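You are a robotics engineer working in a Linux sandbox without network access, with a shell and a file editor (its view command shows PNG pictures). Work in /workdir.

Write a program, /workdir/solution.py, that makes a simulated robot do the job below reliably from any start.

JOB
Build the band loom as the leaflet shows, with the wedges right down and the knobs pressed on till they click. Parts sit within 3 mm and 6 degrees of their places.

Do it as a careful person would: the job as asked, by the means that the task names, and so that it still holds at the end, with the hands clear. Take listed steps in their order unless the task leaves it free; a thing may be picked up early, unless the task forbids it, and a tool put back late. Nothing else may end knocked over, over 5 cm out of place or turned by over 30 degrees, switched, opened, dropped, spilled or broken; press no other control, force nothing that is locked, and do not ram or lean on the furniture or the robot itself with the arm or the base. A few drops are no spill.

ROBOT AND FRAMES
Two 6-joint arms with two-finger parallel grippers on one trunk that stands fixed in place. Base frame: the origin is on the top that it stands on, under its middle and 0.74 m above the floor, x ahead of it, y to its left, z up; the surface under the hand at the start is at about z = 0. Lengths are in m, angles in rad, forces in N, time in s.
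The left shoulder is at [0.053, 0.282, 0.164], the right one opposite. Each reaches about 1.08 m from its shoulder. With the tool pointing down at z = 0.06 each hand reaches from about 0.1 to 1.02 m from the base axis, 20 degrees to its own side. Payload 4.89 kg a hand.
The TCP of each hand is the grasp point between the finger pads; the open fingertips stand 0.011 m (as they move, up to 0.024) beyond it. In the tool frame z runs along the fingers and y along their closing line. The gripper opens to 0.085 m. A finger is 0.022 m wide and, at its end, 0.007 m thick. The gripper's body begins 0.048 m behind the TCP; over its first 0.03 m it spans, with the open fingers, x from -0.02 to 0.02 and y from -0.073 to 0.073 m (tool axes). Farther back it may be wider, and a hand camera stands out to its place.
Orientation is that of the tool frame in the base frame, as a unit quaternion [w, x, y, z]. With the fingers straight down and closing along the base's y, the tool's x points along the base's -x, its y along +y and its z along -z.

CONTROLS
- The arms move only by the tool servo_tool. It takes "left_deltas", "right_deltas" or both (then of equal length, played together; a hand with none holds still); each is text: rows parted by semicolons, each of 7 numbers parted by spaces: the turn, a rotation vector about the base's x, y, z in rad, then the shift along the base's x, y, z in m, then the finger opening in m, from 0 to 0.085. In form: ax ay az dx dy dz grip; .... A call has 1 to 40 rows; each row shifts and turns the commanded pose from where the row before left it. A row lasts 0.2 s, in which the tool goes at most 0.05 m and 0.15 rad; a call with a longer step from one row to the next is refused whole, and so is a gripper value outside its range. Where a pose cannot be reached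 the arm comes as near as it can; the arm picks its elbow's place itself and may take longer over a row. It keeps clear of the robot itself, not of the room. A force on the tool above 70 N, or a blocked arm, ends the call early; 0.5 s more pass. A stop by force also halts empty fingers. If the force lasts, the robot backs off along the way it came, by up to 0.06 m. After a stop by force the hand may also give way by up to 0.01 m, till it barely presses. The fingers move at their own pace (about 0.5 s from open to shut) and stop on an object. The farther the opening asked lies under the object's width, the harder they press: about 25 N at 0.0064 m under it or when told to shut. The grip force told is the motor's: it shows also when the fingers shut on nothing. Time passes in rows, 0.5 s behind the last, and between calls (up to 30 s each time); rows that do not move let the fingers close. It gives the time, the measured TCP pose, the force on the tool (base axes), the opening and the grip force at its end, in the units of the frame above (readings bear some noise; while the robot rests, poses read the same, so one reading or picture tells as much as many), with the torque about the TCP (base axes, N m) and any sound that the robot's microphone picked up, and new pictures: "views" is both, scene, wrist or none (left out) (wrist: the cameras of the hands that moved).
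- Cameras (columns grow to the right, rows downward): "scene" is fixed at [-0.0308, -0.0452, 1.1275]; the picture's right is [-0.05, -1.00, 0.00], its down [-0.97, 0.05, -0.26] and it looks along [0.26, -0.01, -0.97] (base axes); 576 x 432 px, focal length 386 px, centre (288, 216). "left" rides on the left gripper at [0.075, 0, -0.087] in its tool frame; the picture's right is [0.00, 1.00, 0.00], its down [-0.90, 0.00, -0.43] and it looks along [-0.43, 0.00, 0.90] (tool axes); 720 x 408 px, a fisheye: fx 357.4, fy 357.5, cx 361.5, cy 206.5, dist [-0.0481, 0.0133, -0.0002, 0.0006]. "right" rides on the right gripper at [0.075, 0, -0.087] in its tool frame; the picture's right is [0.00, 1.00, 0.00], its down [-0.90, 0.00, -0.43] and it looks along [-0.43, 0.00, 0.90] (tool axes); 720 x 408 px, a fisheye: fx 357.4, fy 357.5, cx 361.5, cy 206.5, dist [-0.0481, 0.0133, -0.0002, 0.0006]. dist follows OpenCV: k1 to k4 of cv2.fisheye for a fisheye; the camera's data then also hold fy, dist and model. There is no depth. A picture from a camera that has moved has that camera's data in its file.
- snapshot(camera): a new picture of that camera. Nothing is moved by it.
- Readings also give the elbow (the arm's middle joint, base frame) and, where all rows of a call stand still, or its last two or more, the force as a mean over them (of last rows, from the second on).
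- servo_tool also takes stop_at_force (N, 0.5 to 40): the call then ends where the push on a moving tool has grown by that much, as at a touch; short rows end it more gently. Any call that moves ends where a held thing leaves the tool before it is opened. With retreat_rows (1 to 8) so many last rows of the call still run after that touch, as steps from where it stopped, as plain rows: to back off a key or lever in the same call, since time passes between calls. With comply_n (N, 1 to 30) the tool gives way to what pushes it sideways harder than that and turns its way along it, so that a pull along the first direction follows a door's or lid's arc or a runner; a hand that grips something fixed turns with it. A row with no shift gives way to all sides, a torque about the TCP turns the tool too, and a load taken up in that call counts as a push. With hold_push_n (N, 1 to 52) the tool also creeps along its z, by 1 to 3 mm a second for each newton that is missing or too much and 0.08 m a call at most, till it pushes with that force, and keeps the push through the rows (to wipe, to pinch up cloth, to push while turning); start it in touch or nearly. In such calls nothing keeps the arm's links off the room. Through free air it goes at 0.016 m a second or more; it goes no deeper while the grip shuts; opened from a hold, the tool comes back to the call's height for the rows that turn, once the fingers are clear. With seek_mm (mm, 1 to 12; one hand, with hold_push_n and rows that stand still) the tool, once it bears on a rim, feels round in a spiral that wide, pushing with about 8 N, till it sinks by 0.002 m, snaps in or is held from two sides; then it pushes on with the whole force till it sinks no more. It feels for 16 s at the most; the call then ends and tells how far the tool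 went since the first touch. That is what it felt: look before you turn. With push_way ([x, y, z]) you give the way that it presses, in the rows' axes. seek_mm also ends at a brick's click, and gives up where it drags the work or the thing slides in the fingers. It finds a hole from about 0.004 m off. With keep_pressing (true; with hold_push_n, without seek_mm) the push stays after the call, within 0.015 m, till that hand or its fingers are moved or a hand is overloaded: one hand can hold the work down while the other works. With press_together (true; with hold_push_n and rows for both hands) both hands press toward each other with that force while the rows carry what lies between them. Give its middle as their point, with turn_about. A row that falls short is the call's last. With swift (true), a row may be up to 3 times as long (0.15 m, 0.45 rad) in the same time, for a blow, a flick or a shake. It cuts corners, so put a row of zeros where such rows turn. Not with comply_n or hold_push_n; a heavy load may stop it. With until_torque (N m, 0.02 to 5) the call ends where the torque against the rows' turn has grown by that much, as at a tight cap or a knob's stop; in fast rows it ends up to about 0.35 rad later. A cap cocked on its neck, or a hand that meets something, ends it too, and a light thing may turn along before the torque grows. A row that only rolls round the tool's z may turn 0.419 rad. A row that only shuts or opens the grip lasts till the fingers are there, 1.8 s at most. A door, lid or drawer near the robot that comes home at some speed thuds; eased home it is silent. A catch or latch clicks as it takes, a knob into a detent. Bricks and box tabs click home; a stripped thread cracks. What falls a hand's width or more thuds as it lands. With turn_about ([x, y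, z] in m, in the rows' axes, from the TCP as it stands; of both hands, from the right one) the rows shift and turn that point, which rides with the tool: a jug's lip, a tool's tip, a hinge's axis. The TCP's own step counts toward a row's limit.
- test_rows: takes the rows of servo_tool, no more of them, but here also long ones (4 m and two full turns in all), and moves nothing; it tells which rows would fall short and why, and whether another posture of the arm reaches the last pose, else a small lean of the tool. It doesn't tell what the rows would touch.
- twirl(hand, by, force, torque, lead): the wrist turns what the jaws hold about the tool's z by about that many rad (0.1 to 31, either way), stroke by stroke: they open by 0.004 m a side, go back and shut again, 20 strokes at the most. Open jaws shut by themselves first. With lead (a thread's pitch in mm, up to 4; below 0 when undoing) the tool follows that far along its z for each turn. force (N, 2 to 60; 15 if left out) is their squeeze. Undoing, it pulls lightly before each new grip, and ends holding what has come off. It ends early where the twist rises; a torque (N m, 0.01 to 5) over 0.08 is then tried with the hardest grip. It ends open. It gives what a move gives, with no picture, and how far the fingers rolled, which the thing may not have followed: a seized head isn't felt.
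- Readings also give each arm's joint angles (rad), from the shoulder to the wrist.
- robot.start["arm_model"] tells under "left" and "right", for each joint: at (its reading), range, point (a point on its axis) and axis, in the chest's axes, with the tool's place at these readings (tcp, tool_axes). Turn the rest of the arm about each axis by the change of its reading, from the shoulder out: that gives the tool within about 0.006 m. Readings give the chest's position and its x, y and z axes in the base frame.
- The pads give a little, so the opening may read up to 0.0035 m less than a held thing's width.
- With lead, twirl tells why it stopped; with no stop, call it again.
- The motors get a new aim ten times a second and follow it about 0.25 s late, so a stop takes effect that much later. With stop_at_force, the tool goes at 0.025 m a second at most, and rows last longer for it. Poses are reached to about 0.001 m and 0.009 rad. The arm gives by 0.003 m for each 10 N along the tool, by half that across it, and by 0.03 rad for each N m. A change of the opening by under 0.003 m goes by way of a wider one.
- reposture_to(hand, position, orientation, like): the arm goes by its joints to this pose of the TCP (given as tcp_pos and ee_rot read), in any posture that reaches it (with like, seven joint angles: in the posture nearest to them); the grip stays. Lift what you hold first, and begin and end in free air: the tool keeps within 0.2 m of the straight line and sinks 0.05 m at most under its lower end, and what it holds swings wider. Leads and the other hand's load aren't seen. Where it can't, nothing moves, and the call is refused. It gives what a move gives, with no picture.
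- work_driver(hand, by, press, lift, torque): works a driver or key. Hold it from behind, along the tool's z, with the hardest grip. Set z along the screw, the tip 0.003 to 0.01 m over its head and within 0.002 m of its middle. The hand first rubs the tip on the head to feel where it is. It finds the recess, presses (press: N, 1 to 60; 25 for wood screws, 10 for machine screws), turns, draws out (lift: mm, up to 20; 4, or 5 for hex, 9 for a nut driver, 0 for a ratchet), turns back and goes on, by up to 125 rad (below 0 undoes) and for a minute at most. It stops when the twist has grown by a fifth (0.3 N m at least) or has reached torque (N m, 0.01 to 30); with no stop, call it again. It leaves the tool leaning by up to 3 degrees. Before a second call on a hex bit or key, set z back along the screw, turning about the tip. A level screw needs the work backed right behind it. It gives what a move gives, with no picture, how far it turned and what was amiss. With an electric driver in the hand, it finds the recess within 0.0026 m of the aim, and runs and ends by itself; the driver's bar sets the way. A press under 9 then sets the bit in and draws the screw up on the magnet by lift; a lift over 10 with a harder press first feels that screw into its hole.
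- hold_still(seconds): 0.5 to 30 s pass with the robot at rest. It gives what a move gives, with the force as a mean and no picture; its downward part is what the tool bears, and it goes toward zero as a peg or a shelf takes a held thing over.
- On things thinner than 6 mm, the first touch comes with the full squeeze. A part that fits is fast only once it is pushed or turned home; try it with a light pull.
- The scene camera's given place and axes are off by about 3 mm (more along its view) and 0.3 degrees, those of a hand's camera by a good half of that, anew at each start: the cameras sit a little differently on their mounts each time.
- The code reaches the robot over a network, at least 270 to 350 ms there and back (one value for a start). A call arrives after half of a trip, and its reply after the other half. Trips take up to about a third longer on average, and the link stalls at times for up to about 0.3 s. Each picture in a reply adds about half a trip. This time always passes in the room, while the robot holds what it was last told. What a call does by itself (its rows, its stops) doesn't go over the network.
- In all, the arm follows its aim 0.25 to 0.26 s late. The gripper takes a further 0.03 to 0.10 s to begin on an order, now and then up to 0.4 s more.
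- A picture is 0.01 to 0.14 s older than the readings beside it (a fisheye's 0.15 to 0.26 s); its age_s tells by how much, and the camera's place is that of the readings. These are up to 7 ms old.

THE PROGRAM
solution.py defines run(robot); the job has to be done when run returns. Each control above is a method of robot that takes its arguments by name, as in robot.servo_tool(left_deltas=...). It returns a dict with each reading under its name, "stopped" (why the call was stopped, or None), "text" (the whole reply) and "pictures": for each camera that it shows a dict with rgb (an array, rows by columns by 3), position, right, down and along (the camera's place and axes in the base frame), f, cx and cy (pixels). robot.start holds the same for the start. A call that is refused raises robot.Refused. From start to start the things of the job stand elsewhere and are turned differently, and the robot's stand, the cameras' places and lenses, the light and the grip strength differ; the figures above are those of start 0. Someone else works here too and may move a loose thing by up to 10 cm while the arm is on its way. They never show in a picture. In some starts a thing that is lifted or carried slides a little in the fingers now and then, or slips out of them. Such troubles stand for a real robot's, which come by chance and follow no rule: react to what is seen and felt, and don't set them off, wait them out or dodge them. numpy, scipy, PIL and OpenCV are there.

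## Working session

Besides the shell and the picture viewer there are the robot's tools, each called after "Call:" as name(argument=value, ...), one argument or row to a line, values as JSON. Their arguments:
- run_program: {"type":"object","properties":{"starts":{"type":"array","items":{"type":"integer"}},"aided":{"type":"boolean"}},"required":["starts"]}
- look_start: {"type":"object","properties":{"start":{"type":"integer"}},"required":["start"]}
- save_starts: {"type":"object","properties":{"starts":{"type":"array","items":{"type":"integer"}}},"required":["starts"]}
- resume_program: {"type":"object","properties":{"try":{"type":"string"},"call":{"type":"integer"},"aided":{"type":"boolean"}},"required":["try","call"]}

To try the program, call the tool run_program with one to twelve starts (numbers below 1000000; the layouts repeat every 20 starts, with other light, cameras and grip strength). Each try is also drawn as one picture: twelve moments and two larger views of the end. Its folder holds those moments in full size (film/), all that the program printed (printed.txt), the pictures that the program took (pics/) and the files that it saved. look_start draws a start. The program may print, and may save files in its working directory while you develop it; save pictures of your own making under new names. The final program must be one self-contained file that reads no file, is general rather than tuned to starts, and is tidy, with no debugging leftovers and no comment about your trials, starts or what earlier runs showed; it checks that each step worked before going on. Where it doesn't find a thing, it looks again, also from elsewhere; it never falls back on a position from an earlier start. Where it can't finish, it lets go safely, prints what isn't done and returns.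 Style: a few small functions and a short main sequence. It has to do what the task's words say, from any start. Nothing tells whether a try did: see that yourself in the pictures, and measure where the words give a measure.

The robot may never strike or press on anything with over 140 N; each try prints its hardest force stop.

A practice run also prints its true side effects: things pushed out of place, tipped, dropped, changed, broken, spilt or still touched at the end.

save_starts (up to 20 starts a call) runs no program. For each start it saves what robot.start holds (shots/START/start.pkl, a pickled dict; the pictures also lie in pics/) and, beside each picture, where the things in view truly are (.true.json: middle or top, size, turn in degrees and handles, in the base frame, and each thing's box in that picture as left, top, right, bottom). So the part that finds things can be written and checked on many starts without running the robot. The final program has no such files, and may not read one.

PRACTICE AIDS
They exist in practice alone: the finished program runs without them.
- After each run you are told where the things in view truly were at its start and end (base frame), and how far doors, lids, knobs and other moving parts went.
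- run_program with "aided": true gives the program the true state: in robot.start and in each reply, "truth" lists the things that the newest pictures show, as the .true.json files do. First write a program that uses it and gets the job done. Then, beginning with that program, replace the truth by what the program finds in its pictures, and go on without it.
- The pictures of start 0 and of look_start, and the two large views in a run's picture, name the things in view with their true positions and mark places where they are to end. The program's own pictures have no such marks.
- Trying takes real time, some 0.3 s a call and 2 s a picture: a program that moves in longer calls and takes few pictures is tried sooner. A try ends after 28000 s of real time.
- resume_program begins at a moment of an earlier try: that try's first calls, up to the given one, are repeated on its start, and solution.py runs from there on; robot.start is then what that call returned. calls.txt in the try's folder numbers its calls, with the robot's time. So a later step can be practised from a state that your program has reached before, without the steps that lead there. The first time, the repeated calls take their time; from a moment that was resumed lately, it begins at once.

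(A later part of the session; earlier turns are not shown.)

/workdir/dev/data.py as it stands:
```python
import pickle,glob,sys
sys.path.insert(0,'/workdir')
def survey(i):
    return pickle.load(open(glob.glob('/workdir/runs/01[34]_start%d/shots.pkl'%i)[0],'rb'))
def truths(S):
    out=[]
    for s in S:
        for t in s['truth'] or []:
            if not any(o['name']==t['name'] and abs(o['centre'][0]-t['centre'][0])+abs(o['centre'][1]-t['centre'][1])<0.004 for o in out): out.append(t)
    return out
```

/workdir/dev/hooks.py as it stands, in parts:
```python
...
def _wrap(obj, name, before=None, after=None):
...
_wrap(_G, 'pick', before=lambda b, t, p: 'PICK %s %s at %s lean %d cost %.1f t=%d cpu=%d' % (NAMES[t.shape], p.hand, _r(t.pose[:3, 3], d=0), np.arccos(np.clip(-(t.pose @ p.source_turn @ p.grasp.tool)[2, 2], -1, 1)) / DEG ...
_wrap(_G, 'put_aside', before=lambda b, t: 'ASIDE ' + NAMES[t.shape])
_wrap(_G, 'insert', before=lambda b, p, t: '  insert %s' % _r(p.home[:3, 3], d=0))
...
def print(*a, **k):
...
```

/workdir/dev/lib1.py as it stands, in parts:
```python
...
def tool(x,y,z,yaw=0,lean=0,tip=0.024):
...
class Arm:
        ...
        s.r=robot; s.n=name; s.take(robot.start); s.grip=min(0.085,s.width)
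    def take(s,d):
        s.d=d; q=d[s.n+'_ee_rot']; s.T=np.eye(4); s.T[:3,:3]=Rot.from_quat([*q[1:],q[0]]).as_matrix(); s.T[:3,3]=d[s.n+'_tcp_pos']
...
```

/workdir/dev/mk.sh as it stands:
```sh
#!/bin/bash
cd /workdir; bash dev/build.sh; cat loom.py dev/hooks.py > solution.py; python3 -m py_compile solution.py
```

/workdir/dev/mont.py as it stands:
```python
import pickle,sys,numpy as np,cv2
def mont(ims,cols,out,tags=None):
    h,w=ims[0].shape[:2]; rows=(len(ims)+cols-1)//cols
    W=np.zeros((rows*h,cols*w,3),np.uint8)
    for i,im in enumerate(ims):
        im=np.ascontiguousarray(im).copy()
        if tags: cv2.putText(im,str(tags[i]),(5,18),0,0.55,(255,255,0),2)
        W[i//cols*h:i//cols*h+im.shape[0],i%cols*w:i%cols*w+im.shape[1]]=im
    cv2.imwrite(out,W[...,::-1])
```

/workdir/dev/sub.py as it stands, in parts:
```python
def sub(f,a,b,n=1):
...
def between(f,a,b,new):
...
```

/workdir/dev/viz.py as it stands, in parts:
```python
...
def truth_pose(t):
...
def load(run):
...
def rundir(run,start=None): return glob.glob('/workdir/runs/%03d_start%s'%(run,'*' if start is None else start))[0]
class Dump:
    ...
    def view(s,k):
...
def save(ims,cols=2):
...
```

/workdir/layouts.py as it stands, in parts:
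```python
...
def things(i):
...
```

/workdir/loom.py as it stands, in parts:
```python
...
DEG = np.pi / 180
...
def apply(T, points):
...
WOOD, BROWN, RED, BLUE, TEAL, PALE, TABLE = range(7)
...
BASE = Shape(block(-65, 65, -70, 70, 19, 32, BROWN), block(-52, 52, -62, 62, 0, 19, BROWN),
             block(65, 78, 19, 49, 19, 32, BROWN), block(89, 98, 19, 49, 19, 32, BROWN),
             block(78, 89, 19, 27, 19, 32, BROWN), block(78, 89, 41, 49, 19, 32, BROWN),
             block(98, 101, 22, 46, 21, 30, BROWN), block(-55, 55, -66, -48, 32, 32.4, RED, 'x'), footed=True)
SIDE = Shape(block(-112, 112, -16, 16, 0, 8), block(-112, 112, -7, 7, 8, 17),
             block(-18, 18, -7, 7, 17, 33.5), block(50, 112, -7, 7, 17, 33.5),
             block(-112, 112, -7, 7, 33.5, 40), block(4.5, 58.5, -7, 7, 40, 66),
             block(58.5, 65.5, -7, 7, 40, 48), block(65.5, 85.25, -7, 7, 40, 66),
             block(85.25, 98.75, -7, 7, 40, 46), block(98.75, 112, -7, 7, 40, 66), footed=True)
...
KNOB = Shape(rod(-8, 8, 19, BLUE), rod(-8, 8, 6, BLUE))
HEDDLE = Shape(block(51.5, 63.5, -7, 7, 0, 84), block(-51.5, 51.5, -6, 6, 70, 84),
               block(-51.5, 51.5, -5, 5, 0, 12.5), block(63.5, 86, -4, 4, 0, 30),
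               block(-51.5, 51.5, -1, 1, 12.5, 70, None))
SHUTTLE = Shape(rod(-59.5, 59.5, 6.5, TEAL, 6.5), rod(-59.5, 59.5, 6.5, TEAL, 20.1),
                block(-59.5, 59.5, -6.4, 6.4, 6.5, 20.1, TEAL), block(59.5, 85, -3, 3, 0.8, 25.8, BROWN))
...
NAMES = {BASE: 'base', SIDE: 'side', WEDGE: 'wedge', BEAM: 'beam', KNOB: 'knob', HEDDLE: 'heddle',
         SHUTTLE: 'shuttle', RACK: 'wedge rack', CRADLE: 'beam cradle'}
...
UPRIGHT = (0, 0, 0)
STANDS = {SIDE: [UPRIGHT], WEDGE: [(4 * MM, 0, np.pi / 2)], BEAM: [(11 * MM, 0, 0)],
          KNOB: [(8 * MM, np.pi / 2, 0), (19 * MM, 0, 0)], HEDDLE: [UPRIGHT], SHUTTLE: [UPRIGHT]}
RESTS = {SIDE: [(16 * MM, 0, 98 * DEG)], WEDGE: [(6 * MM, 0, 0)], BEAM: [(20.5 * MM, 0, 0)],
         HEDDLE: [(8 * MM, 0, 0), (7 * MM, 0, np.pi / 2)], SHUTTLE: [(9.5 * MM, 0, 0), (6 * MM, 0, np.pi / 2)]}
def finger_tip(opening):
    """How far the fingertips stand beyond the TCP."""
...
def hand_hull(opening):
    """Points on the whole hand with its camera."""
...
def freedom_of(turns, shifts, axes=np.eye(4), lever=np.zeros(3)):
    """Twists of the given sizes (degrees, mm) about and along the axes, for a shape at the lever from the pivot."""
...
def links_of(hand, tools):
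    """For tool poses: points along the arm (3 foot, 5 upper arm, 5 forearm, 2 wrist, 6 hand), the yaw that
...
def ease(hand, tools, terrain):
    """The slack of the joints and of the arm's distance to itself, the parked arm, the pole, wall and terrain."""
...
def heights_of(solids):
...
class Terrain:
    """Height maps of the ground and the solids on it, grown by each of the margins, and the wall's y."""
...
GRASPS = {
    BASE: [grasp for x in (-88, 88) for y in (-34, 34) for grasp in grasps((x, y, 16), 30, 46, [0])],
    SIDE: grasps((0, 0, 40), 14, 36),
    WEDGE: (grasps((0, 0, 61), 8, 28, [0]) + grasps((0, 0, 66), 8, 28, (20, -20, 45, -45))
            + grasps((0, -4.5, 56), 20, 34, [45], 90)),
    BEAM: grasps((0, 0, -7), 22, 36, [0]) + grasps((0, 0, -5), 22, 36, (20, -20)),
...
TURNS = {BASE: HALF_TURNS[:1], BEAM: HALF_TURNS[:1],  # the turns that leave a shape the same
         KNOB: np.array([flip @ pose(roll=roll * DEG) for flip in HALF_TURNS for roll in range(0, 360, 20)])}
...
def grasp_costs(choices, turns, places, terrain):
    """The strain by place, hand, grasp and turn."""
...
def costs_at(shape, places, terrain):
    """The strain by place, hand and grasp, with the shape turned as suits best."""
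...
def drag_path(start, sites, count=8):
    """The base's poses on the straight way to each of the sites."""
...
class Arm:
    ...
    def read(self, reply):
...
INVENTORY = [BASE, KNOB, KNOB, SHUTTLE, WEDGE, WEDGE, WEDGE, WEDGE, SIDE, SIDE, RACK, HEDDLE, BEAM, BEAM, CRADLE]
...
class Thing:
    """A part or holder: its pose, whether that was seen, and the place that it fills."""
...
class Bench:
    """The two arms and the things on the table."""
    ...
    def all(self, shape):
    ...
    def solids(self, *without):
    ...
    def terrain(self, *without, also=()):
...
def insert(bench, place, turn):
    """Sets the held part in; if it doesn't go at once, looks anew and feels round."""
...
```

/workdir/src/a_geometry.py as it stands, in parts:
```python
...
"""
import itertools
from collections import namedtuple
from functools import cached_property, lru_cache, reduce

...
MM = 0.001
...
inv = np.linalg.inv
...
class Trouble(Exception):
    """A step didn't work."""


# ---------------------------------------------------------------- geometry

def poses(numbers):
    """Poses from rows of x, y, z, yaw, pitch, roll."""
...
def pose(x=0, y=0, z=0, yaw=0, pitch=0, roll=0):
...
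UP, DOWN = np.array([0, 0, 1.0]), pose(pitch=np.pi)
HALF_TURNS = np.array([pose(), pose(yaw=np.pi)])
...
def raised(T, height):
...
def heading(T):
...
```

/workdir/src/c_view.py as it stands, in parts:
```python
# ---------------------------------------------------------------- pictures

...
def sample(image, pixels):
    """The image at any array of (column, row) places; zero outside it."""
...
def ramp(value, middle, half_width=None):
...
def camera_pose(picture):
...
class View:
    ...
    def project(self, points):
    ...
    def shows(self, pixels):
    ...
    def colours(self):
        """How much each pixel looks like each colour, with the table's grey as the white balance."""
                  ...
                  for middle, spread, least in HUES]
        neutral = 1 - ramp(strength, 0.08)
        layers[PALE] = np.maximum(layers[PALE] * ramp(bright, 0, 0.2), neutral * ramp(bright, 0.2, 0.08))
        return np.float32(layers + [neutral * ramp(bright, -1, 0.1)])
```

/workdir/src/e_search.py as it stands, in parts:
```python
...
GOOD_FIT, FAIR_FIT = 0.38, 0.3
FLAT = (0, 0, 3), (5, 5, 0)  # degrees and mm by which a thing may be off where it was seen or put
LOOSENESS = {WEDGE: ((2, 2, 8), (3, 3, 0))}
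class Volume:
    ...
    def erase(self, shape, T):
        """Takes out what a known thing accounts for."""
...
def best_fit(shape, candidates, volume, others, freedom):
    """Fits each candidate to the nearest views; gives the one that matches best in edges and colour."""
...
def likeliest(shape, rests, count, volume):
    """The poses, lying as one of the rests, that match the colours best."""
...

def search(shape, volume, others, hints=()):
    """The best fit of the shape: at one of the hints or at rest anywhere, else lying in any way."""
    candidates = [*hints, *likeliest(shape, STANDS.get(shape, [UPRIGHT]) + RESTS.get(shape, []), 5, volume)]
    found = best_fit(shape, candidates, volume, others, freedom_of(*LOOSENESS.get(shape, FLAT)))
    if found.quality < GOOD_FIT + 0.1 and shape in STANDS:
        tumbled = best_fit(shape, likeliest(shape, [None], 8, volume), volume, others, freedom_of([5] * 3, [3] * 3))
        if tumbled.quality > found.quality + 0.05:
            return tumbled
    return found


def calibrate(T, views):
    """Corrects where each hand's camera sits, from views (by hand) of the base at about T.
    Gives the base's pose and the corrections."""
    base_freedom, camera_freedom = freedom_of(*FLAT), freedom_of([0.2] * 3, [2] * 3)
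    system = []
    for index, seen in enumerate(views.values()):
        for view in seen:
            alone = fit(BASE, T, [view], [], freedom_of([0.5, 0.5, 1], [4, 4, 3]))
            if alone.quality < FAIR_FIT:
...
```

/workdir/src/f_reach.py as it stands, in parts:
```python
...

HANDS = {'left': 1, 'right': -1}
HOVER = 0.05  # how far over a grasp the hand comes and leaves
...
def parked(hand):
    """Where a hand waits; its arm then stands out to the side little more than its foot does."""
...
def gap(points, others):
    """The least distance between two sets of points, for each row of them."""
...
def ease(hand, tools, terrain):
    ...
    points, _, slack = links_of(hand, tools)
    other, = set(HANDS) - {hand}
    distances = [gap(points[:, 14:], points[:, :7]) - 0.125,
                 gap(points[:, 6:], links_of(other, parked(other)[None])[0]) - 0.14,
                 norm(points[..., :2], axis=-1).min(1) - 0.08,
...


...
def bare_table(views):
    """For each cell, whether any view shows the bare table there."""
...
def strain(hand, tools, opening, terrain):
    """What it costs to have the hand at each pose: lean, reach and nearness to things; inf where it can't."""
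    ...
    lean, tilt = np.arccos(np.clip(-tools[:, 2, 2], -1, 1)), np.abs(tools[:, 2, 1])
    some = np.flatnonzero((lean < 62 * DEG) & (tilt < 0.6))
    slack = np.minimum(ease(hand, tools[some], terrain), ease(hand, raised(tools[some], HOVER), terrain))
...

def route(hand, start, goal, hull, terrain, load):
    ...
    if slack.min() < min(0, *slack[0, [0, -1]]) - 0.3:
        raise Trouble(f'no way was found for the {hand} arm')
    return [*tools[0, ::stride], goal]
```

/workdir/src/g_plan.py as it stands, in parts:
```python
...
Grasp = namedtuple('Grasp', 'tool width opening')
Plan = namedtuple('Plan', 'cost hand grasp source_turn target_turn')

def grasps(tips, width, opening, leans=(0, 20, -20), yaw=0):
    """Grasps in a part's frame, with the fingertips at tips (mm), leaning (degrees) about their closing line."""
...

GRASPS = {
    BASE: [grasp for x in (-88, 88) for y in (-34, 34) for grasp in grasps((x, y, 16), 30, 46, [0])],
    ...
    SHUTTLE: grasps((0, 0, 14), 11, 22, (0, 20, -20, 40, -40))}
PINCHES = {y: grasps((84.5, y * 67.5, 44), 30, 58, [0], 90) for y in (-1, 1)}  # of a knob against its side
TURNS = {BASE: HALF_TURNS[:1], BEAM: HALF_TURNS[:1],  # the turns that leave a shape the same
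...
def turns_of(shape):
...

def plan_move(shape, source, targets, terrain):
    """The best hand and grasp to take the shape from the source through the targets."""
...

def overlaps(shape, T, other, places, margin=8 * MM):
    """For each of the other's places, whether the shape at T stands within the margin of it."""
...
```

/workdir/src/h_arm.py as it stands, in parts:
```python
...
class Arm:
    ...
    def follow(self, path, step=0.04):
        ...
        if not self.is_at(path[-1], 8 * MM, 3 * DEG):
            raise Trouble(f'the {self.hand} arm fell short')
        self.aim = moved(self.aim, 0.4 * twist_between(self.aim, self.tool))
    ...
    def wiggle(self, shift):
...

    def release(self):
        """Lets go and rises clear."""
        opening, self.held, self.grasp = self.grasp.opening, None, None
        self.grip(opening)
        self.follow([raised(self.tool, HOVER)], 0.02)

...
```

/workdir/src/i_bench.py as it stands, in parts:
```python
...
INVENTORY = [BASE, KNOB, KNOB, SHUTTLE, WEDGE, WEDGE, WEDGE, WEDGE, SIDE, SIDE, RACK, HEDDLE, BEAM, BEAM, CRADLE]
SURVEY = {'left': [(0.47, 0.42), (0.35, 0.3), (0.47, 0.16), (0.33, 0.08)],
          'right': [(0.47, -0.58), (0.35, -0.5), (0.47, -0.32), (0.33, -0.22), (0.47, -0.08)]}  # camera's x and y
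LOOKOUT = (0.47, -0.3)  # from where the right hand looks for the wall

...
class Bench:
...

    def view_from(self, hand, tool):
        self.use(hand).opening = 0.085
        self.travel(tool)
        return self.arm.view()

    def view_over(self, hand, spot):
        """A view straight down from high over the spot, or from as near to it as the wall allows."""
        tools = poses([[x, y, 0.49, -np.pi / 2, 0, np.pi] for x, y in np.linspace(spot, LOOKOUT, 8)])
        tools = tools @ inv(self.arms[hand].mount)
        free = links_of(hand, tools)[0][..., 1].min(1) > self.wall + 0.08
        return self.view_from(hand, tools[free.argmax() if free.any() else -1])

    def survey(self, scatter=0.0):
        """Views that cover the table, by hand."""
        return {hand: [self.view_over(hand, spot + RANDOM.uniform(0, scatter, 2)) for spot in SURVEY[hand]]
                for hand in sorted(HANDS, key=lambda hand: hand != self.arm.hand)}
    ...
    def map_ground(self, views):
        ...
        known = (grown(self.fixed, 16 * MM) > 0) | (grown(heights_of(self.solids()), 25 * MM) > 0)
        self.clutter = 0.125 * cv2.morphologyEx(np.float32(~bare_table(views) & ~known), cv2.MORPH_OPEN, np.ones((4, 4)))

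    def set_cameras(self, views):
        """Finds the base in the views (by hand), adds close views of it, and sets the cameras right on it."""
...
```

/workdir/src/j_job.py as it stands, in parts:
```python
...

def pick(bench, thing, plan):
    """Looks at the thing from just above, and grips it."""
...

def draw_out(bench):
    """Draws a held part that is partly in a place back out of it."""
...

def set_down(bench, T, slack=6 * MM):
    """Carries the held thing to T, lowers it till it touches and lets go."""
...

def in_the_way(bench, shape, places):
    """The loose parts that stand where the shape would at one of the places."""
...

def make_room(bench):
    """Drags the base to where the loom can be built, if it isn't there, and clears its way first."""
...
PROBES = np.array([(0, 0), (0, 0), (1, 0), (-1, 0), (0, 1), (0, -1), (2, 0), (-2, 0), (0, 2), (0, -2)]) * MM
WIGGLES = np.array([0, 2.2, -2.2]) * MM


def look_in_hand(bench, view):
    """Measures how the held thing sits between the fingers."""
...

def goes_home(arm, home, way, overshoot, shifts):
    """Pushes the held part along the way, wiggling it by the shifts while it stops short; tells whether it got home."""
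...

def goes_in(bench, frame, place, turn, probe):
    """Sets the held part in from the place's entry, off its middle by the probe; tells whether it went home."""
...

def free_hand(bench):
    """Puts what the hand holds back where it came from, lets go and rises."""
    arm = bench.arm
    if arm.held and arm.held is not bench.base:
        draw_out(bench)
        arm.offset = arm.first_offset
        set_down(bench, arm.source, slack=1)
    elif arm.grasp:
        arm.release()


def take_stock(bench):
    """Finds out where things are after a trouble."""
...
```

```bash
cd /workdir; cat > /tmp/v1.py <<'E'
import sys; sys.path.insert(0,'/workdir/dev')
from viz import *
D=Dump(rundir(23,77))
V=[D.view(k) for k in range(1,16)]
T=[truth_pose(t)[1] for v in V for t in v.truth if t['name']=='loom side' and t['centre'][0]<0.2][0]
ims=[]
for v in V:
    P=apply(T,SIDE.core[WOOD]); px=v.project(P); s=v.shows(px)
    if s.mean()>0.3:
        light = np.log(cv2.GaussianBlur(v.picture['rgb'].astype(np.float32), (0, 0), 0.8) + 10); tone = light - light[..., 1:2] * np.float32([1, 0, 1])
        t=sample(tone,px[s])-[-0.05,0,0.05]; hue=np.arctan2(t[:,2],t[:,0])/DEG
        print(v.hand,np.round(v.camera[:3,3],2),'%.2f'%s.mean(),'wood %.2f brown %.2f'%(sample(v.colours[WOOD],px[s]).mean(),sample(v.colours[BROWN],px[s]).mean()),np.percentile(hue,[10,50,90]).round(),np.percentile(np.hypot(t[:,0],t[:,2]),[10,50,90]).round(2))
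        if len(ims)<4 and s.mean()>0.7: ims+=[v.picture['rgb'],(np.dstack([v.colours[BROWN],v.colours[WOOD],v.colours[RED]])*255).astype(np.uint8)]
save(ims,2)
E
rm -f a.png; OMP_NUM_THREADS=1 python3 /tmp/v1.py
```

```text
left [0.35 0.3  0.49] 0.58 wood 0.74 brown 0.48 [-55. -49. -43.] [0.28 0.36 0.47]
left [0.33 0.08 0.49] 0.80 wood 0.56 brown 0.61 [-57. -47. -35.] [0.27 0.42 0.59]
left [0.44 0.11 0.22] 0.44 wood 0.31 brown 0.82 [-49. -39. -31.] [0.4  0.55 0.78]
left [0.25 0.17 0.26] 0.62 wood 0.52 brown 0.57 [-57. -43. -28.] [0.28 0.39 0.51]
right [0.25 0.24 0.22] 0.74 wood 0.56 brown 0.54 [-57. -46. -31.] [0.28 0.43 0.58]
right [0.28 0.01 0.25] 0.32 wood 0.27 brown 0.69 [-48. -35. -27.] [0.38 0.48 0.57]
```

View /workdir/a.png

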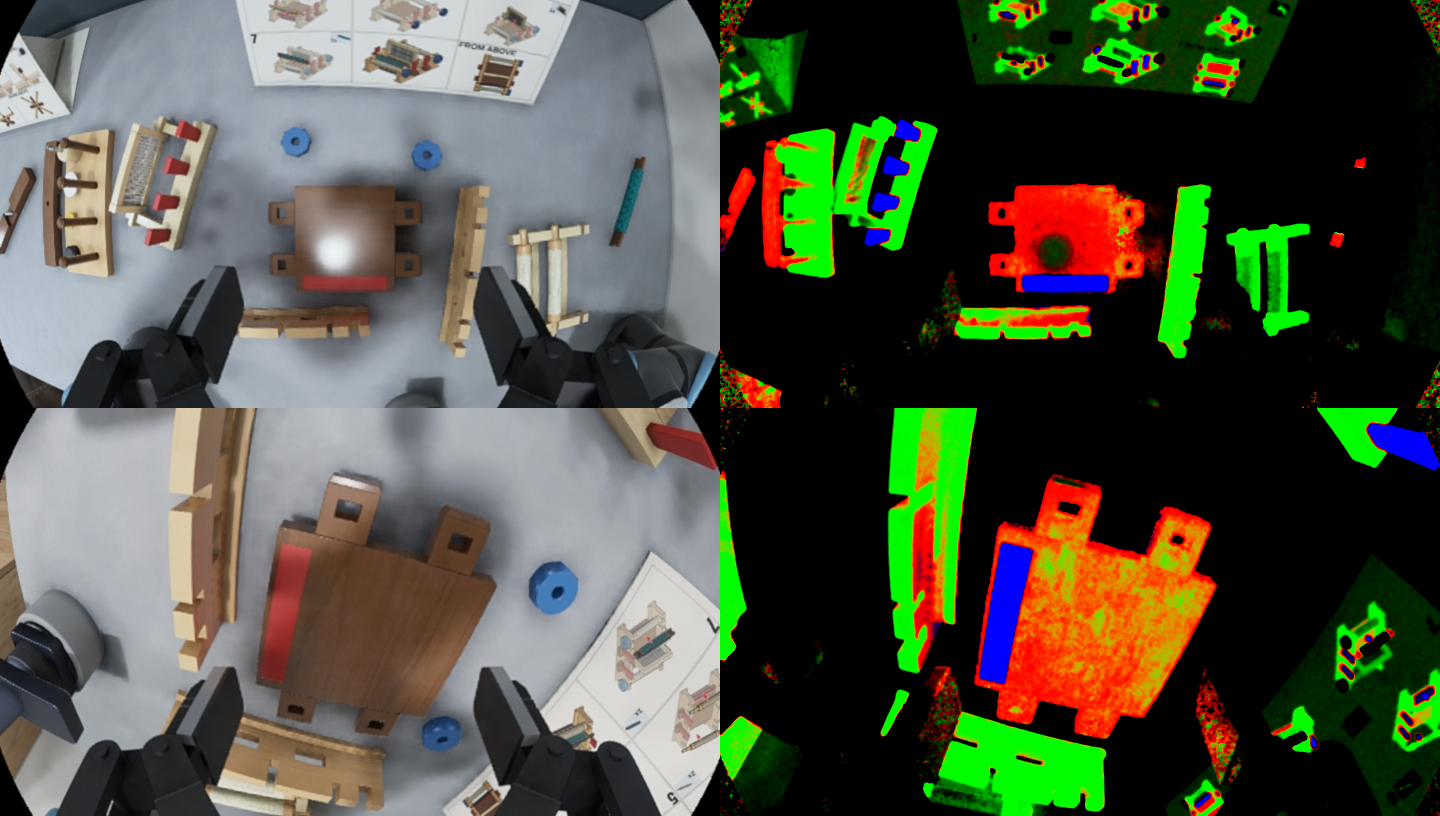

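```bash
cd /workdir; cat > /tmp/e1.py <<'E'
import sys; sys.path.insert(0,'/workdir/dev')
from sub import *
sub('src/c_view.py','''        neutral = 1 - ramp(strength, 0.08)
''','''        neutral = 1 - ramp(strength, 0.08)
        layers[WOOD] = np.maximum(layers[WOOD], 0.7 * layers[BROWN])  # as it looks in the shade
''')
between('src/e_search.py','def search(','def calibrate(','''def search(shape, volume, others, hints=()):
    """The best fit of the shape: at one of the hints or at rest anywhere, else lying in any way."""
    rests, freedom = STANDS.get(shape, [UPRIGHT]) + RESTS.get(shape, []), freedom_of(*LOOSENESS.get(shape, FLAT))
    untried, fits = copy.copy(volume), []
    untried.values = volume.values.copy()
    for extra in hints, (), ():
        candidates = likeliest(shape, rests, 5, untried)
        fits.append(best_fit(shape, [*extra, *candidates], volume, others, freedom))
        if fits[-1].quality > GOOD_FIT + 0.1:
            return fits[-1]
        for T in candidates:
            untried.erase(shape, T)
    if shape in STANDS:
        tumbled = best_fit(shape, likeliest(shape, [None], 8, volume), volume, others, freedom_of([5] * 3, [3] * 3))
        fits.append(tumbled._replace(quality=tumbled.quality - 0.05))
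    return max(fits, key=lambda found: found.quality)


''')
sub('src/a_geometry.py','import itertools','import copy\nimport itertools')
E
python3 /tmp/e1.py; bash dev/mk.sh; export OMP_NUM_THREADS=1; (python3 dev/t_survey.py 23:77 23:63 23:60 23:61 23:62 23:64 23:74 25:80 25:82 25:85 > /tmp/s1.txt 2>&1 &)
cat > /tmp/p1.py <<'E'
import sys; sys.path.insert(0,'/workdir/dev')
from t_lay import *
def load_b(n):
    S=pickle.load(open('/tmp/b%d.pkl'%n,'rb')); b=Bench.__new__(Bench); b.things=[Thing(s) for s in INVENTORY]; b.base=b.things[0]
    for t,T in zip(b.things,S['things']): t.pose=T; t.seen=True
    b.fixed,b.clutter,b.wall=S['fixed'],S['clutter'],S['wall']; return b
if __name__=='__main__':
  ims=[]
  for n in (94,68):
    b=load_b(n); h=np.maximum(np.maximum(b.fixed,b.clutter),heights_of(b.solids()))
    ims.append(np.dstack([(np.sqrt(np.clip(h/0.27,0,1))*255).astype(np.uint8)[::-1,::-1][120:470]]*3))
    print(n,b.wall,np.round(b.base.pose[:3,3],3),heading(b.base.pose)/DEG)
    if n==94:
        site=pose(0.037,0.001)@b.base.pose@pose(yaw=-119*DEG); path=drag_path(b.base.pose,[site])[0]
        c=grasp_costs(GRASPS[BASE],TURNS[BASE],path,b.terrain(b.base))[:,1,:,0]; print(np.round(c.T,1))
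        c=grasp_costs(GRASPS[BASE],TURNS[BASE],path,b.terrain(b.base,*b.all(KNOB)))[:,1,:,0]; print(np.round(c.T,1))
    else:
        for s in b.all(SIDE): print(np.round(s.pose[:3,3],3),heading(s.pose)/DEG,np.round(costs_at(SIDE,s.pose[None],b.terrain(s))[0],1).tolist())
  save(ims,1)
E
rm -f a.png; python3 /tmp/p1.py; grep "PICK\|SAY\|ASIDE\|site" runs/023_start68/log.txt | head -12 | cut -c1-120
```

```text
94 -0.972 [ 0.271 -0.358  0.   ] -165.83416232193366
[[1.9 inf inf 1.8 1.1 1.4 2.3 inf]
 [1.6 0.9 1.3 1.4 1.1 1.4 2.3 inf]
 [1.2 1.3 inf inf inf inf inf inf]
 [1.2 1.3 1.5 1.9 inf inf inf inf]
 [inf inf inf inf inf 2.2 1.1 0.6]
 [inf inf inf inf inf 2.2 1.1 0.6]
 [inf inf inf inf inf inf inf 1.7]
 [inf inf inf inf inf inf inf 1.7]]
[[1.9 inf inf 1.3 1.1 1.4 2.3 inf]
 [1.6 0.9 0.8 0.9 1.1 1.4 2.3 inf]
 [1.2 1.3 inf inf inf inf inf inf]
 [1.2 1.3 1.5 1.9 inf inf inf inf]
 [inf inf inf inf inf 2.2 1.1 0.6]
 [inf inf inf inf inf 2.2 1.1 0.6]
 [inf inf inf inf inf inf inf 1.7]
 [inf inf inf inf inf inf inf 1.7]]
68 -0.878 [ 0.295 -0.259  0.   ] -89.55687190002882
[ 0.119 -0.231  0.   ] 127.25211368218687 [[inf, inf, inf, inf, inf, inf], [inf, inf, inf, inf, inf, inf]]
[ 0.293 -0.42   0.   ] 4.0324609621733964 [[inf, inf, inf, inf, inf, inf], [inf, inf, 0.8, 1.4, 1.4, 0.8]]
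[38] site 18 50 73
[38] ASIDE knob
[38] PICK knob right at 421 -250 8 lean 44 cost 4.8 t=130 cpu=83
[47] PICK base right at 295 -259 0 lean 0 cost 1.5 t=184 cpu=84
[56] ASIDE knob
[56] PICK knob right at 436 -135 8 lean 45 cost 5.4 t=202 cpu=87
[66] PICK side right at 293 -420 0 lean 20 cost 3.7 t=236 cpu=90
[81] ASIDE side
[81] SAY Trouble: there is no way to move the side.
[87] ASIDE side
[87] SAY Trouble: there is no way to move the side.
[91] SAY Trouble: the right arm fell short.
```

View /workdir/a.png

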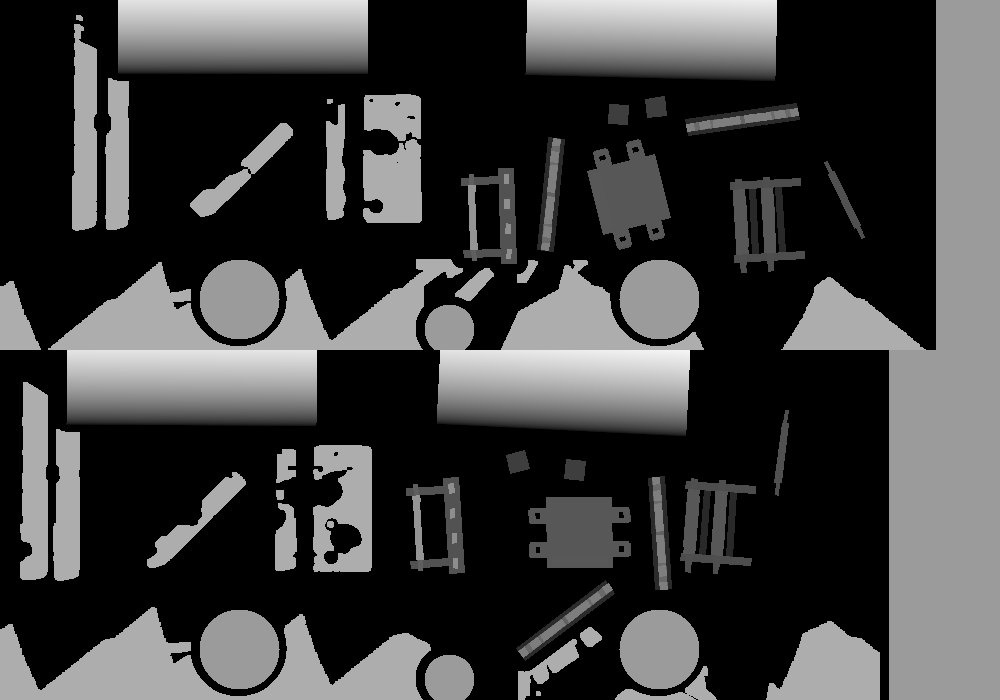

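```bash
cd /workdir; grep -h "None \[" runs/02[0-5]_*/log.txt | sed 's/^\[[0-9]*\] *//' | cut -c1-150 | sort | uniq -c; grep -n "None \[" runs/023_start68/log.txt runs/023_start64/log.txt | cut -c1-60; cat > /tmp/f1.py <<'E'
import sys,re; sys.path.insert(0,'/workdir/dev')
from viz import *
for st in (68,64):
    d=rundir(23,st); D=Dump(d)
    calls=[int(m) for m in re.findall(r'\[(\d+)\] +! None',open(d+'/log.txt').read())]
    for c in calls[:4]:
        v=[v for v in D.V if v['call']<=c][-1]; L,yaw,sl=links_of(v['hand'],v['tool'][None])
        print(st,c,v['call'],v['hand'],np.round(v['tool'][:3,3],3),np.round(v['tool'][:3,2],2),'yaw %d'%(yaw[0]/DEG),'ease',ease(v['hand'],v['tool'][None],Terrain(0,[])).round(2),sl.round(2))
E
OMP_NUM_THREADS=1 python3 /tmp/f1.py; cat /tmp/s1.txt
```

```text
      1 ! None ["right hand out of reach, approached as far as the arm can: row 1 (row 1: the arm can't take that pose from thi"]
      2 ! None ["right hand out of reach, approached as far as the arm can: row 1 (row 1: the arm would meet the robot's body; "]
      1 ! None ["right hand out of reach, approached as far as the arm can: row 10 (row 10: the arm would meet the robot's body"]
      2 ! None ["right hand out of reach, approached as far as the arm can: row 14 (row 14: the arm would meet the robot's body"]
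      1 ! None ["right hand out of reach, approached as far as the arm can: row 38 (row 38: the arm would meet the robot's body"]
      1 ! None ["right hand out of reach, approached as far as the arm can: row 9 (row 9: the arm would meet the robot's body; "]
     20 ! None ['heard: snap']
      1 ! None ['right hand out of reach, approached as far as the arm can: row 13 (row 13: joint 6 at its end (1 is at the sho']
      2 ! None ['right hand out of reach, approached as far as the arm can: row 15 (row 15: joint 6 at its end (1 is at the sho']
      1 ! None ['right hand out of reach, approached as far as the arm can: row 16 (row 16: joint 6 at its end (1 is at the sho']
      2 ! None ['right hand out of reach, approached as far as the arm can: row 4 (row 4: joint 6 at its end (1 is at the shoul']
      1 ! None ['right hand out of reach, approached as far as the arm can: row 7 (row 7: joint 6 at its end (1 is at the shoul']
runs/023_start68/log.txt:67:[91]       ! None ["right hand o
runs/023_start68/log.txt:73:[103]       ! None ["right hand 
runs/023_start68/log.txt:83:[117]       ! None ["right hand 
runs/023_start68/log.txt:84:[118]       ! None ["right hand 
runs/023_start64/log.txt:166:[168]       ! None ['heard: sna
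runs/023_start64/log.txt:190:[190]       ! None ['heard: sna
runs/023_start64/log.txt:232:[225]       ! None ["right hand
runs/023_start64/log.txt:246:[259]       ! None ["right hand
runs/023_start64/log.txt:251:[266]       ! None ["right hand
runs/023_start64/log.txt:262:[294]       ! None ["right hand
68 91 90 right [ 0.132 -0.201  0.168] [ 0.01  0.06 -1.  ] yaw -105 ease [0.69] [0.69]
68 103 102 right [ 0.108 -0.235  0.171] [-0.17 -0.09 -0.98] yaw 28 ease [0.21] [0.81]
68 117 116 right [ 0.151 -0.234  0.167] [ 0.09 -0.01 -1.  ] yaw 175 ease [0.5] [0.5]
68 118 116 right [ 0.151 -0.234  0.167] [ 0.09 -0.01 -1.  ] yaw 175 ease [0.5] [0.5]
64 168 165 right [ 0.402 -0.05   0.12 ] [-0.34 -0.06 -0.94] yaw -77 ease [2.78] [2.78]
64 190 187 left [ 0.217 -0.106  0.108] [-0.15  0.69 -0.7 ] yaw -77 ease [0.51] [1.59]
64 225 222 right [0.225 0.016 0.118] [ 0.07 -0.35 -0.93] yaw 100 ease [1.62] [3.71]
64 259 258 right [ 0.24  -0.334  0.164] [-0.01 -0.03 -1.  ] yaw -101 ease [0.09] [0.56]
23:77 base q0.58 kno 0.54 kno 0.60 shu 0.66 sid 0.60 sid 0.64 bea 0.59 bea 0.53 bea 0.76 ERR4 36s
23:63 base q0.58 kno 0.62 kno 0.60 shu 0.60 sid 0.61 sid 0.61 bea 0.55 bea 0.52 bea 0.74 31s
23:60 base q0.45 kno 0.60 kno 0.50 shu 0.62 sid 0.60 sid 0.52 bea 0.53 bea 0.48 bea 0.63 34s
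23:61 base q0.51 kno 0.53 kno 0.53 shu 0.56 sid 0.59 sid 0.49 bea 0.56 bea 0.59 bea 0.62 27s
23:62 base q0.60 kno 0.59 kno 0.66 shu 0.60 sid 0.71 sid 0.53 bea 0.61 bea 0.55 bea 0.69 28s
23:64 base q0.46 kno 0.62 kno 0.55 shu 0.65 sid 0.71 sid 0.63 bea 0.54 bea 0.51 bea 0.73 33s
23:74 base q0.52 kno 0.62 kno 0.63 shu 0.65 sid 0.65 sid 0.68 bea 0.62 bea 0.61 bea 0.74 26s
```

```bash
cd /workdir; cat /tmp/s1.txt | tail -3; cat > /tmp/e1.py <<'E'
import sys; sys.path.insert(0,'/workdir/dev')
from sub import *
# colours, ground
sub('src/c_view.py','[neutral * ramp(bright, -1, 0.1)])','[neutral * ramp(bright, -1, 0.1) * ramp(-bright, -0.25, 0.05)])')
between('src/i_bench.py',"        self.clutter = 0.125 * cv2","    def set_cameras",'''        unknown = cv2.morphologyEx(np.float32(~bare_table(views) & ~known), cv2.MORPH_OPEN, np.ones((4, 4)))
        self.clutter = 0.125 * cv2.morphologyEx(unknown, cv2.MORPH_CLOSE, np.ones((15, 15))) * ~known

''')
between('src/i_bench.py',"SURVEY = ","LOOKOUT =","""SURVEY = {'left': [(0.47, 0.42), (0.31, 0.3), (0.47, 0.16), (0.24, 0.14), (0.36, 0.02)],  # the camera's x and y
          'right': [(0.47, -0.58), (0.31, -0.58), (0.47, -0.32), (0.25, -0.22), (0.24, -0.08), (0.47, -0.08)]}
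""")
between('src/i_bench.py',"    def view_from(","    def survey(",'''    def view_from(self, hand, tool):
        """A view from the tool pose, or from as near to it as the arm gets."""
        self.use(hand).opening = 0.085
        with suppress(OutOfReach):
            self.travel(tool)
        return self.arm.view()

    def view_over(self, hand, spot):
        """A view from high over the spot, or from as near to it as the wall allows; near the robot it looks back."""
        cameras = [pose(x, y, 0.49, pitch=1.5 * (0.47 - x)) for x, y in np.linspace(spot, LOOKOUT, 8)]
        tools = cameras @ pose(yaw=-np.pi / 2, roll=np.pi) @ inv(self.arms[hand].mount)
        free = ease(hand, tools, Terrain(0, [], self.wall)) > 0.3
        return self.view_from(hand, tools[free.argmax() if free.any() else -1])

''')
sub('src/a_geometry.py','from functools import','from contextlib import suppress\nfrom functools import')
sub('src/a_geometry.py','''    """A step didn't work."""
''','''    """A step didn't work."""


class OutOfReach(Trouble):
    """An arm doesn't get to where it should go."""
''')
sub('src/f_reach.py',"raise Trouble(f'no way was found","raise OutOfReach(f'no way was found")
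sub('src/h_arm.py',"raise Trouble(f'the {self.hand} arm fell short","raise OutOfReach(f'the {self.hand} arm fell short")
sub('src/f_reach.py','(tilt < 0.6)','(tilt < 0.75)')
# grasps
between('src/g_plan.py','def grasps(','GRASPS = {','''def grasps(tips, width, opening, leans=(0, 20, -20), yaw=0, roll=0):
    """Grasps in a part's frame, with the fingertips at tips (mm), leaning (degrees) about their closing line."""
    frames = [pose(*np.multiply(tips, MM), yaw * DEG, 0, roll * DEG) @ pose(pitch=lean * DEG) for lean in leans]
    return [Grasp(frame @ flip @ DOWN @ pose(z=-finger_tip(width * MM)), width * MM, opening * MM)
            for frame in frames for flip in HALF_TURNS]


''')
sub('src/g_plan.py','PINCHES = ','''TOPPLED = {shape: grasps((-x, y, z), *fingers, roll=90) + grasps((x, y, z), *fingers, roll=90)  # near an end
           for shape, (x, y, z), *fingers in [(SIDE, (45, 2, 33), 66, 80), (HEDDLE, (77, 3, 15), 30, 42),
                                              (SHUTTLE, (45, 3, 13.3), 26, 40)]}
PINCHES = ''')
between('src/g_plan.py','def plan_move(','def overlaps(','''def plan_move(shape, source, targets, terrain, choices=None, hands=HANDS):
    """The best of the hands and grasps to take the shape from the source through the targets."""
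    turns, choices = turns_of(shape), choices or GRASPS[shape]
    costs = grasp_costs(choices, turns, np.array([source, *targets]), terrain)
    plans = []
    for (h, hand), (g, grasp) in itertools.product(enumerate(HANDS), enumerate(choices)):
        first, last = (links_of(hand, T @ turns @ grasp.tool)[1] for T in (source, targets[-1]))
        total = costs[0, h, g][:, None] + costs[1:, h, g].max(0) + 0.5 * np.abs(first[:, None] - last)
        a, b = np.unravel_index(total.argmin(), total.shape)
        plans.append(Plan(total[a, b], hand, grasp, turns[a], turns[b]))
    return min((plan for plan in plans if plan.hand in hands), key=lambda plan: plan.cost)


''')
between('src/j_job.py','def pick(','def draw_out(','''def take(bench, thing, way, freedom=None):
    """Looks at the thing from just before the arm's grasp, goes to it along the way and grips it."""
    arm, grasp, name = bench.arm, bench.arm.grasp, NAMES[thing.shape]
    arm.opening = grasp.opening
    bench.travel(pose(*-HOVER * way) @ thing.pose @ grasp.tool)
    if not bench.refit(thing, [arm.view()], freedom=freedom):
        raise Trouble(f'the {name} is not where it was')
    arm.follow([pose(*-0.8 * HOVER * way) @ thing.pose @ grasp.tool])
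    if arm.push(0.8 * HOVER * way, 5 * MM) > 4.5 * MM:
        raise Trouble(f'the fingers met something on their way to the {name}')
    arm.grip(0)
    if abs(arm.width - grasp.width + 1 * MM) > 4 * MM:
        raise Trouble(f'the grip missed the {name}')
    arm.hold(thing)


def pick(bench, thing, plan):
    """Takes the thing from above as planned."""
    if not np.isfinite(plan.cost):
        raise Trouble(f'there is no way to move the {NAMES[thing.shape]}')
    bench.focus, thing.pose = thing, thing.pose @ plan.source_turn
    bench.use(plan.hand).grasp = plan.grasp
    take(bench, thing, -UP)
    draw_out(bench)


''')
between('src/j_job.py','def set_down(','def in_the_way(','''def goes_home(arm, home, way, overshoot, shifts=()):
    """Pushes the held part along the way, wiggling it by the shifts while it stops short; tells whether it got home."""
    def arrives(force):
        depth = (home - arm.held.pose)[:3, 3] @ way + overshoot
        return arm.push(way * depth, 2 * MM, force) < overshoot + 5.5 * MM

    return arrives(5) or any(arm.wiggle(shift) or arrives(13) for shift in shifts)


def set_down(bench, T, shifts=()):
    """Carries the held thing to T, lowers it till it touches and lets go."""
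    arm, thing = bench.arm, bench.arm.held
    bench.travel(raised(T @ inv(arm.offset), 28 * MM))
    if not goes_home(arm, T, -UP, 3 * MM, shifts):
        raise Trouble(f'the {NAMES[thing.shape]} met something on its way down')
    arm.release()
    thing.pose = T


def spot_for(bench, thing, first):
    """A free spot outside the building's room, from where the thing can go on to its place."""
    shape, terrain = thing.shape, bench.terrain(thing)
    reserved = [(BASE, T) for T in drag_path(bench.base.pose, [bench.site])[0]] + [(SITE, bench.site)]
    onward = [costs_into(place, bench.site[None], terrain)[0] for place in bench.free_places() if place.shape is shape]
    return free_spot(shape, first, np.min(onward, 0), thing.pose[:3, 3], bench.terrain(thing, also=reserved))


def lay_down(bench):
    """Sets what the hand holds down on a free spot."""
    arm, thing = bench.arm, bench.arm.held
    in_use = [[hand == arm.hand and grasp is arm.grasp for grasp in GRASPS[thing.shape]] for hand in HANDS]
    spot = spot_for(bench, thing, np.where(in_use, 0, np.inf))
    set_down(bench, spot @ plan_move(thing.shape, spot, [spot], bench.terrain(thing), [arm.grasp], [arm.hand]).target_turn)


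def stand_up(bench, thing):
    """Picks a toppled part up by an end, passes it to the other hand, and sets it down upright."""
    meetings = {hand: pose(0.33, 0, 0.17, roll=45 * DEG * side) for hand, side in HANDS.items()}
    plan = min((plan_move(thing.shape, thing.pose, [T], bench.terrain(thing), TOPPLED[thing.shape], [hand])
                for hand, T in meetings.items()), key=lambda plan: plan.cost)
    pick(bench, thing, plan)
    giver, taker = bench.arm, bench.arms[OTHER[plan.hand]]
    bench.travel(meetings[plan.hand] @ plan.target_turn @ inv(giver.offset))
    bench.arm, taker.grasp = taker, min(GRASPS[thing.shape][:2], key=lambda grasp: (thing.pose @ grasp.tool)[0, 0])
    try:
        take(bench, thing, -thing.pose[:3, 2], ([1, 1, 3], [2, 2, 1]))
    finally:
        leaving = giver if taker.held else taker
        bench.arm = leaving
        leaving.release(-1.6 * leaving.tool[:3, 2])
        bench.use(OTHER[leaving.hand])
    taker.source = None
    lay_down(bench)


def put_aside(bench, thing):
    """Moves the thing to a free spot where it can be taken well."""
    bench.focus, terrain = thing, bench.terrain(thing)
    thing.moves += 1
    if thing.moves > 6:
        raise Trouble(f'no good spot was found for the {NAMES[thing.shape]}')
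    if thing.shape in TOPPLED and thing.pose[2, 2] < 0.7:
        return stand_up(bench, thing)
    spot = spot_for(bench, thing, costs_at(thing.shape, thing.pose[None], terrain)[0])
    plan = plan_move(thing.shape, thing.pose, [spot], terrain)
    pick(bench, thing, plan)
    set_down(bench, spot @ plan.target_turn)


''')
between('src/j_job.py','def make_room(','# ------','''def drag(bench, path):
    """Drags the base along as much of the path as one grasp allows."""
    base, terrain = bench.base, bench.terrain(bench.base)
    plan = plan_move(BASE, base.pose, path, terrain)
    if not np.isfinite(plan.cost) and len(path) > 2:
        return drag(bench, path[:-1])
    pick(bench, base, plan)
    bench.arm.follow(list(path @ plan.grasp.tool), 0.008)
    bench.arm.release()
    base.pose = path[-1]
    if not bench.refit(base, [bench.arm.view()]):
        raise Trouble('the base did not follow the hand')


def make_room(bench):
    """Drags the base to where the loom can be built, if it isn't there, and clears its way first."""
    base, loose = bench.base, bench.all(SIDE) + bench.all(KNOB)
    bench.site = choose_site(base.pose, [(thing.shape, thing.pose) for thing in loose], bench.solids(),
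                             bench.terrain(base, *loose))
    for _ in range(3):
        distance, angle = deviation(BASE, base.pose, bench.site)
        if distance > 8 * MM or angle > 4 * DEG:
            path = drag_path(base.pose, [bench.site])[0]
            for thing in in_the_way(bench, BASE, path):
                put_aside(bench, thing)
            drag(bench, path)
    bench.has_room = True


''')
s=open('/workdir/src/j_job.py').read(); i=s.rindex('def goes_home('); j=s.index('def goes_in('); open('/workdir/src/j_job.py','w').write(s[:i]+s[j:])
sub('src/j_job.py','WIGGLES = np.array([0, 2.2, -2.2]) * MM\n','')
sub('src/j_job.py','def take(','WIGGLES = np.array([0, 2.2, -2.2]) * MM\n\n\ndef take(')
between('src/j_job.py','def free_hand(','def take_stock(','''def free_hand(bench):
    """Puts what the hand holds back where it came from or, if that failed before, on a free spot."""
    arm = bench.arm
    if arm.held and arm.held is not bench.base:
        draw_out(bench)
        source, arm.source, arm.offset = arm.source, None, arm.first_offset
        lay_down(bench) if source is None else set_down(bench, source, WIGGLES)
    elif arm.grasp:
        arm.release()


''')
sub('src/h_arm.py','''    def release(self):
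        """Lets go and rises clear."""''','''    def release(self, away=UP):
        """Lets go and draws clear."""''')
sub('src/h_arm.py','self.follow([raised(self.tool, HOVER)], 0.02)','self.follow([pose(*HOVER * away) @ self.tool], 0.02)')
sub('src/f_reach.py',"HANDS = {'left': 1, 'right': -1}","HANDS, OTHER = {'left': 1, 'right': -1}, {'left': 'right', 'right': 'left'}")
sub('src/f_reach.py',"    other, = set(HANDS) - {hand}\n","")
sub('src/f_reach.py',"links_of(other, parked(other)[None])","links_of(OTHER[hand], parked(OTHER[hand])[None])")
sub('dev/hooks.py',"_wrap(_G, 'put_aside',","_wrap(_G, 'stand_up', before=lambda b, t: 'STAND UP ' + NAMES[t.shape])\n_wrap(_G, 'put_aside',")
E
python3 /tmp/e1.py; bash dev/mk.sh; cat > /tmp/c1.py <<'E'
import sys; sys.path.insert(0,'/workdir/dev')
from viz import *
D=Dump(rundir(25,80)); ter=Terrain(0,[])
for h in HANDS:
    v=[v for v in D.V if v['hand']==h][0]; mount=inv(v['tool'])@camera_pose(v['pic'])
    T=np.array([pose(x,y,.49,pitch=1.5*(.47-x)) for x,y in SURVEY[h]])@pose(yaw=-np.pi / 2, roll=np.pi)
    print(h,T[:,:3,2].round(2).tolist(),ease(h,T@inv(mount),ter).round(2))
for s in TOPPLED:
    z,p,r=RESTS[s][-1]; T=pose(.35,.1,z,.3,p,r)
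    for hand,side in HANDS.items():
        M=pose(0.33, 0, 0.17, roll=45 * DEG * side); pl=plan_move(s,T,[M],ter,TOPPLED[s],[hand]); P=M@pl.target_turn
        g=min(GRASPS[s][:2], key=lambda grasp: (P @ grasp.tool)[0, 0])
        A=apply(P@pl.grasp.tool,hand_hull(pl.grasp.width)); B=apply(P@g.tool,hand_hull(g.opening))
        print(NAMES[s],hand,round(pl.cost,1),(P@pl.grasp.tool)[:3,2].round(2),strain(OTHER[hand],(P@g.tool)[None],g.opening,ter).round(1),'gap %.0f'%(gap(A,B)*1000),'low %.1f'%(apply(T@pl.source_turn@pl.grasp.tool,hand_hull(pl.grasp.width))[:,2].min()*1000),
          'links %.0f'%(gap(links_of(hand,(P@pl.grasp.tool)[None])[0][0,:15],links_of(OTHER[hand],(P@g.tool)[None])[0][0,:15])*1000))
E
OMP_NUM_THREADS=1 python3 /tmp/c1.py
```

```text
25:80 base q0.47 kno 0.58 kno 0.62 shu 0.72 sid 0.66 sid 0.63 bea 0.56 bea 0.49 bea 0.69 ERR10 33s
25:82 base q0.54 kno 0.65 kno 0.61 shu 0.67 sid 0.61 sid 0.68 bea 0.61 bea 0.55 bea 0.70 33s
25:85 the base was not seen well enough to set the cameras
left [[-0.0, -0.0, -1.0], [-0.24, -0.0, -0.97], [-0.0, -0.0, -1.0], [-0.34, -0.0, -0.94], [-0.16, -0.0, -0.99]] [ 0.69 -0.23  0.42  1.49  1.55]
right [[-0.0, -0.0, -1.0], [-0.24, -0.0, -0.97], [-0.0, -0.0, -1.0], [-0.32, -0.0, -0.95], [-0.34, -0.0, -0.94], [-0.0, -0.0, -1.0]] [ 1.8   0.68 -0.2   0.71  1.76  0.86]
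side left 6.3 [-0.   -0.71 -0.71] [5.1] gap 11 low 3.9 links 378
side right 7.8 [-0.    0.71 -0.71] [5.1] gap 11 low 3.9 links 378
heddle left 5.3 [ 0.   -0.71 -0.71] [5.1] gap 50 low 4.0 links 420
heddle right 7.0 [ 0.    0.71 -0.71] [5.1] gap 50 low 4.0 links 420
shuttle left 5.3 [ 0.   -0.71 -0.71] [5.1] gap 14 low 3.0 links 377
shuttle right 7.0 [-0.    0.71 -0.71] [5.1] gap 14 low 3.0 links 377
```

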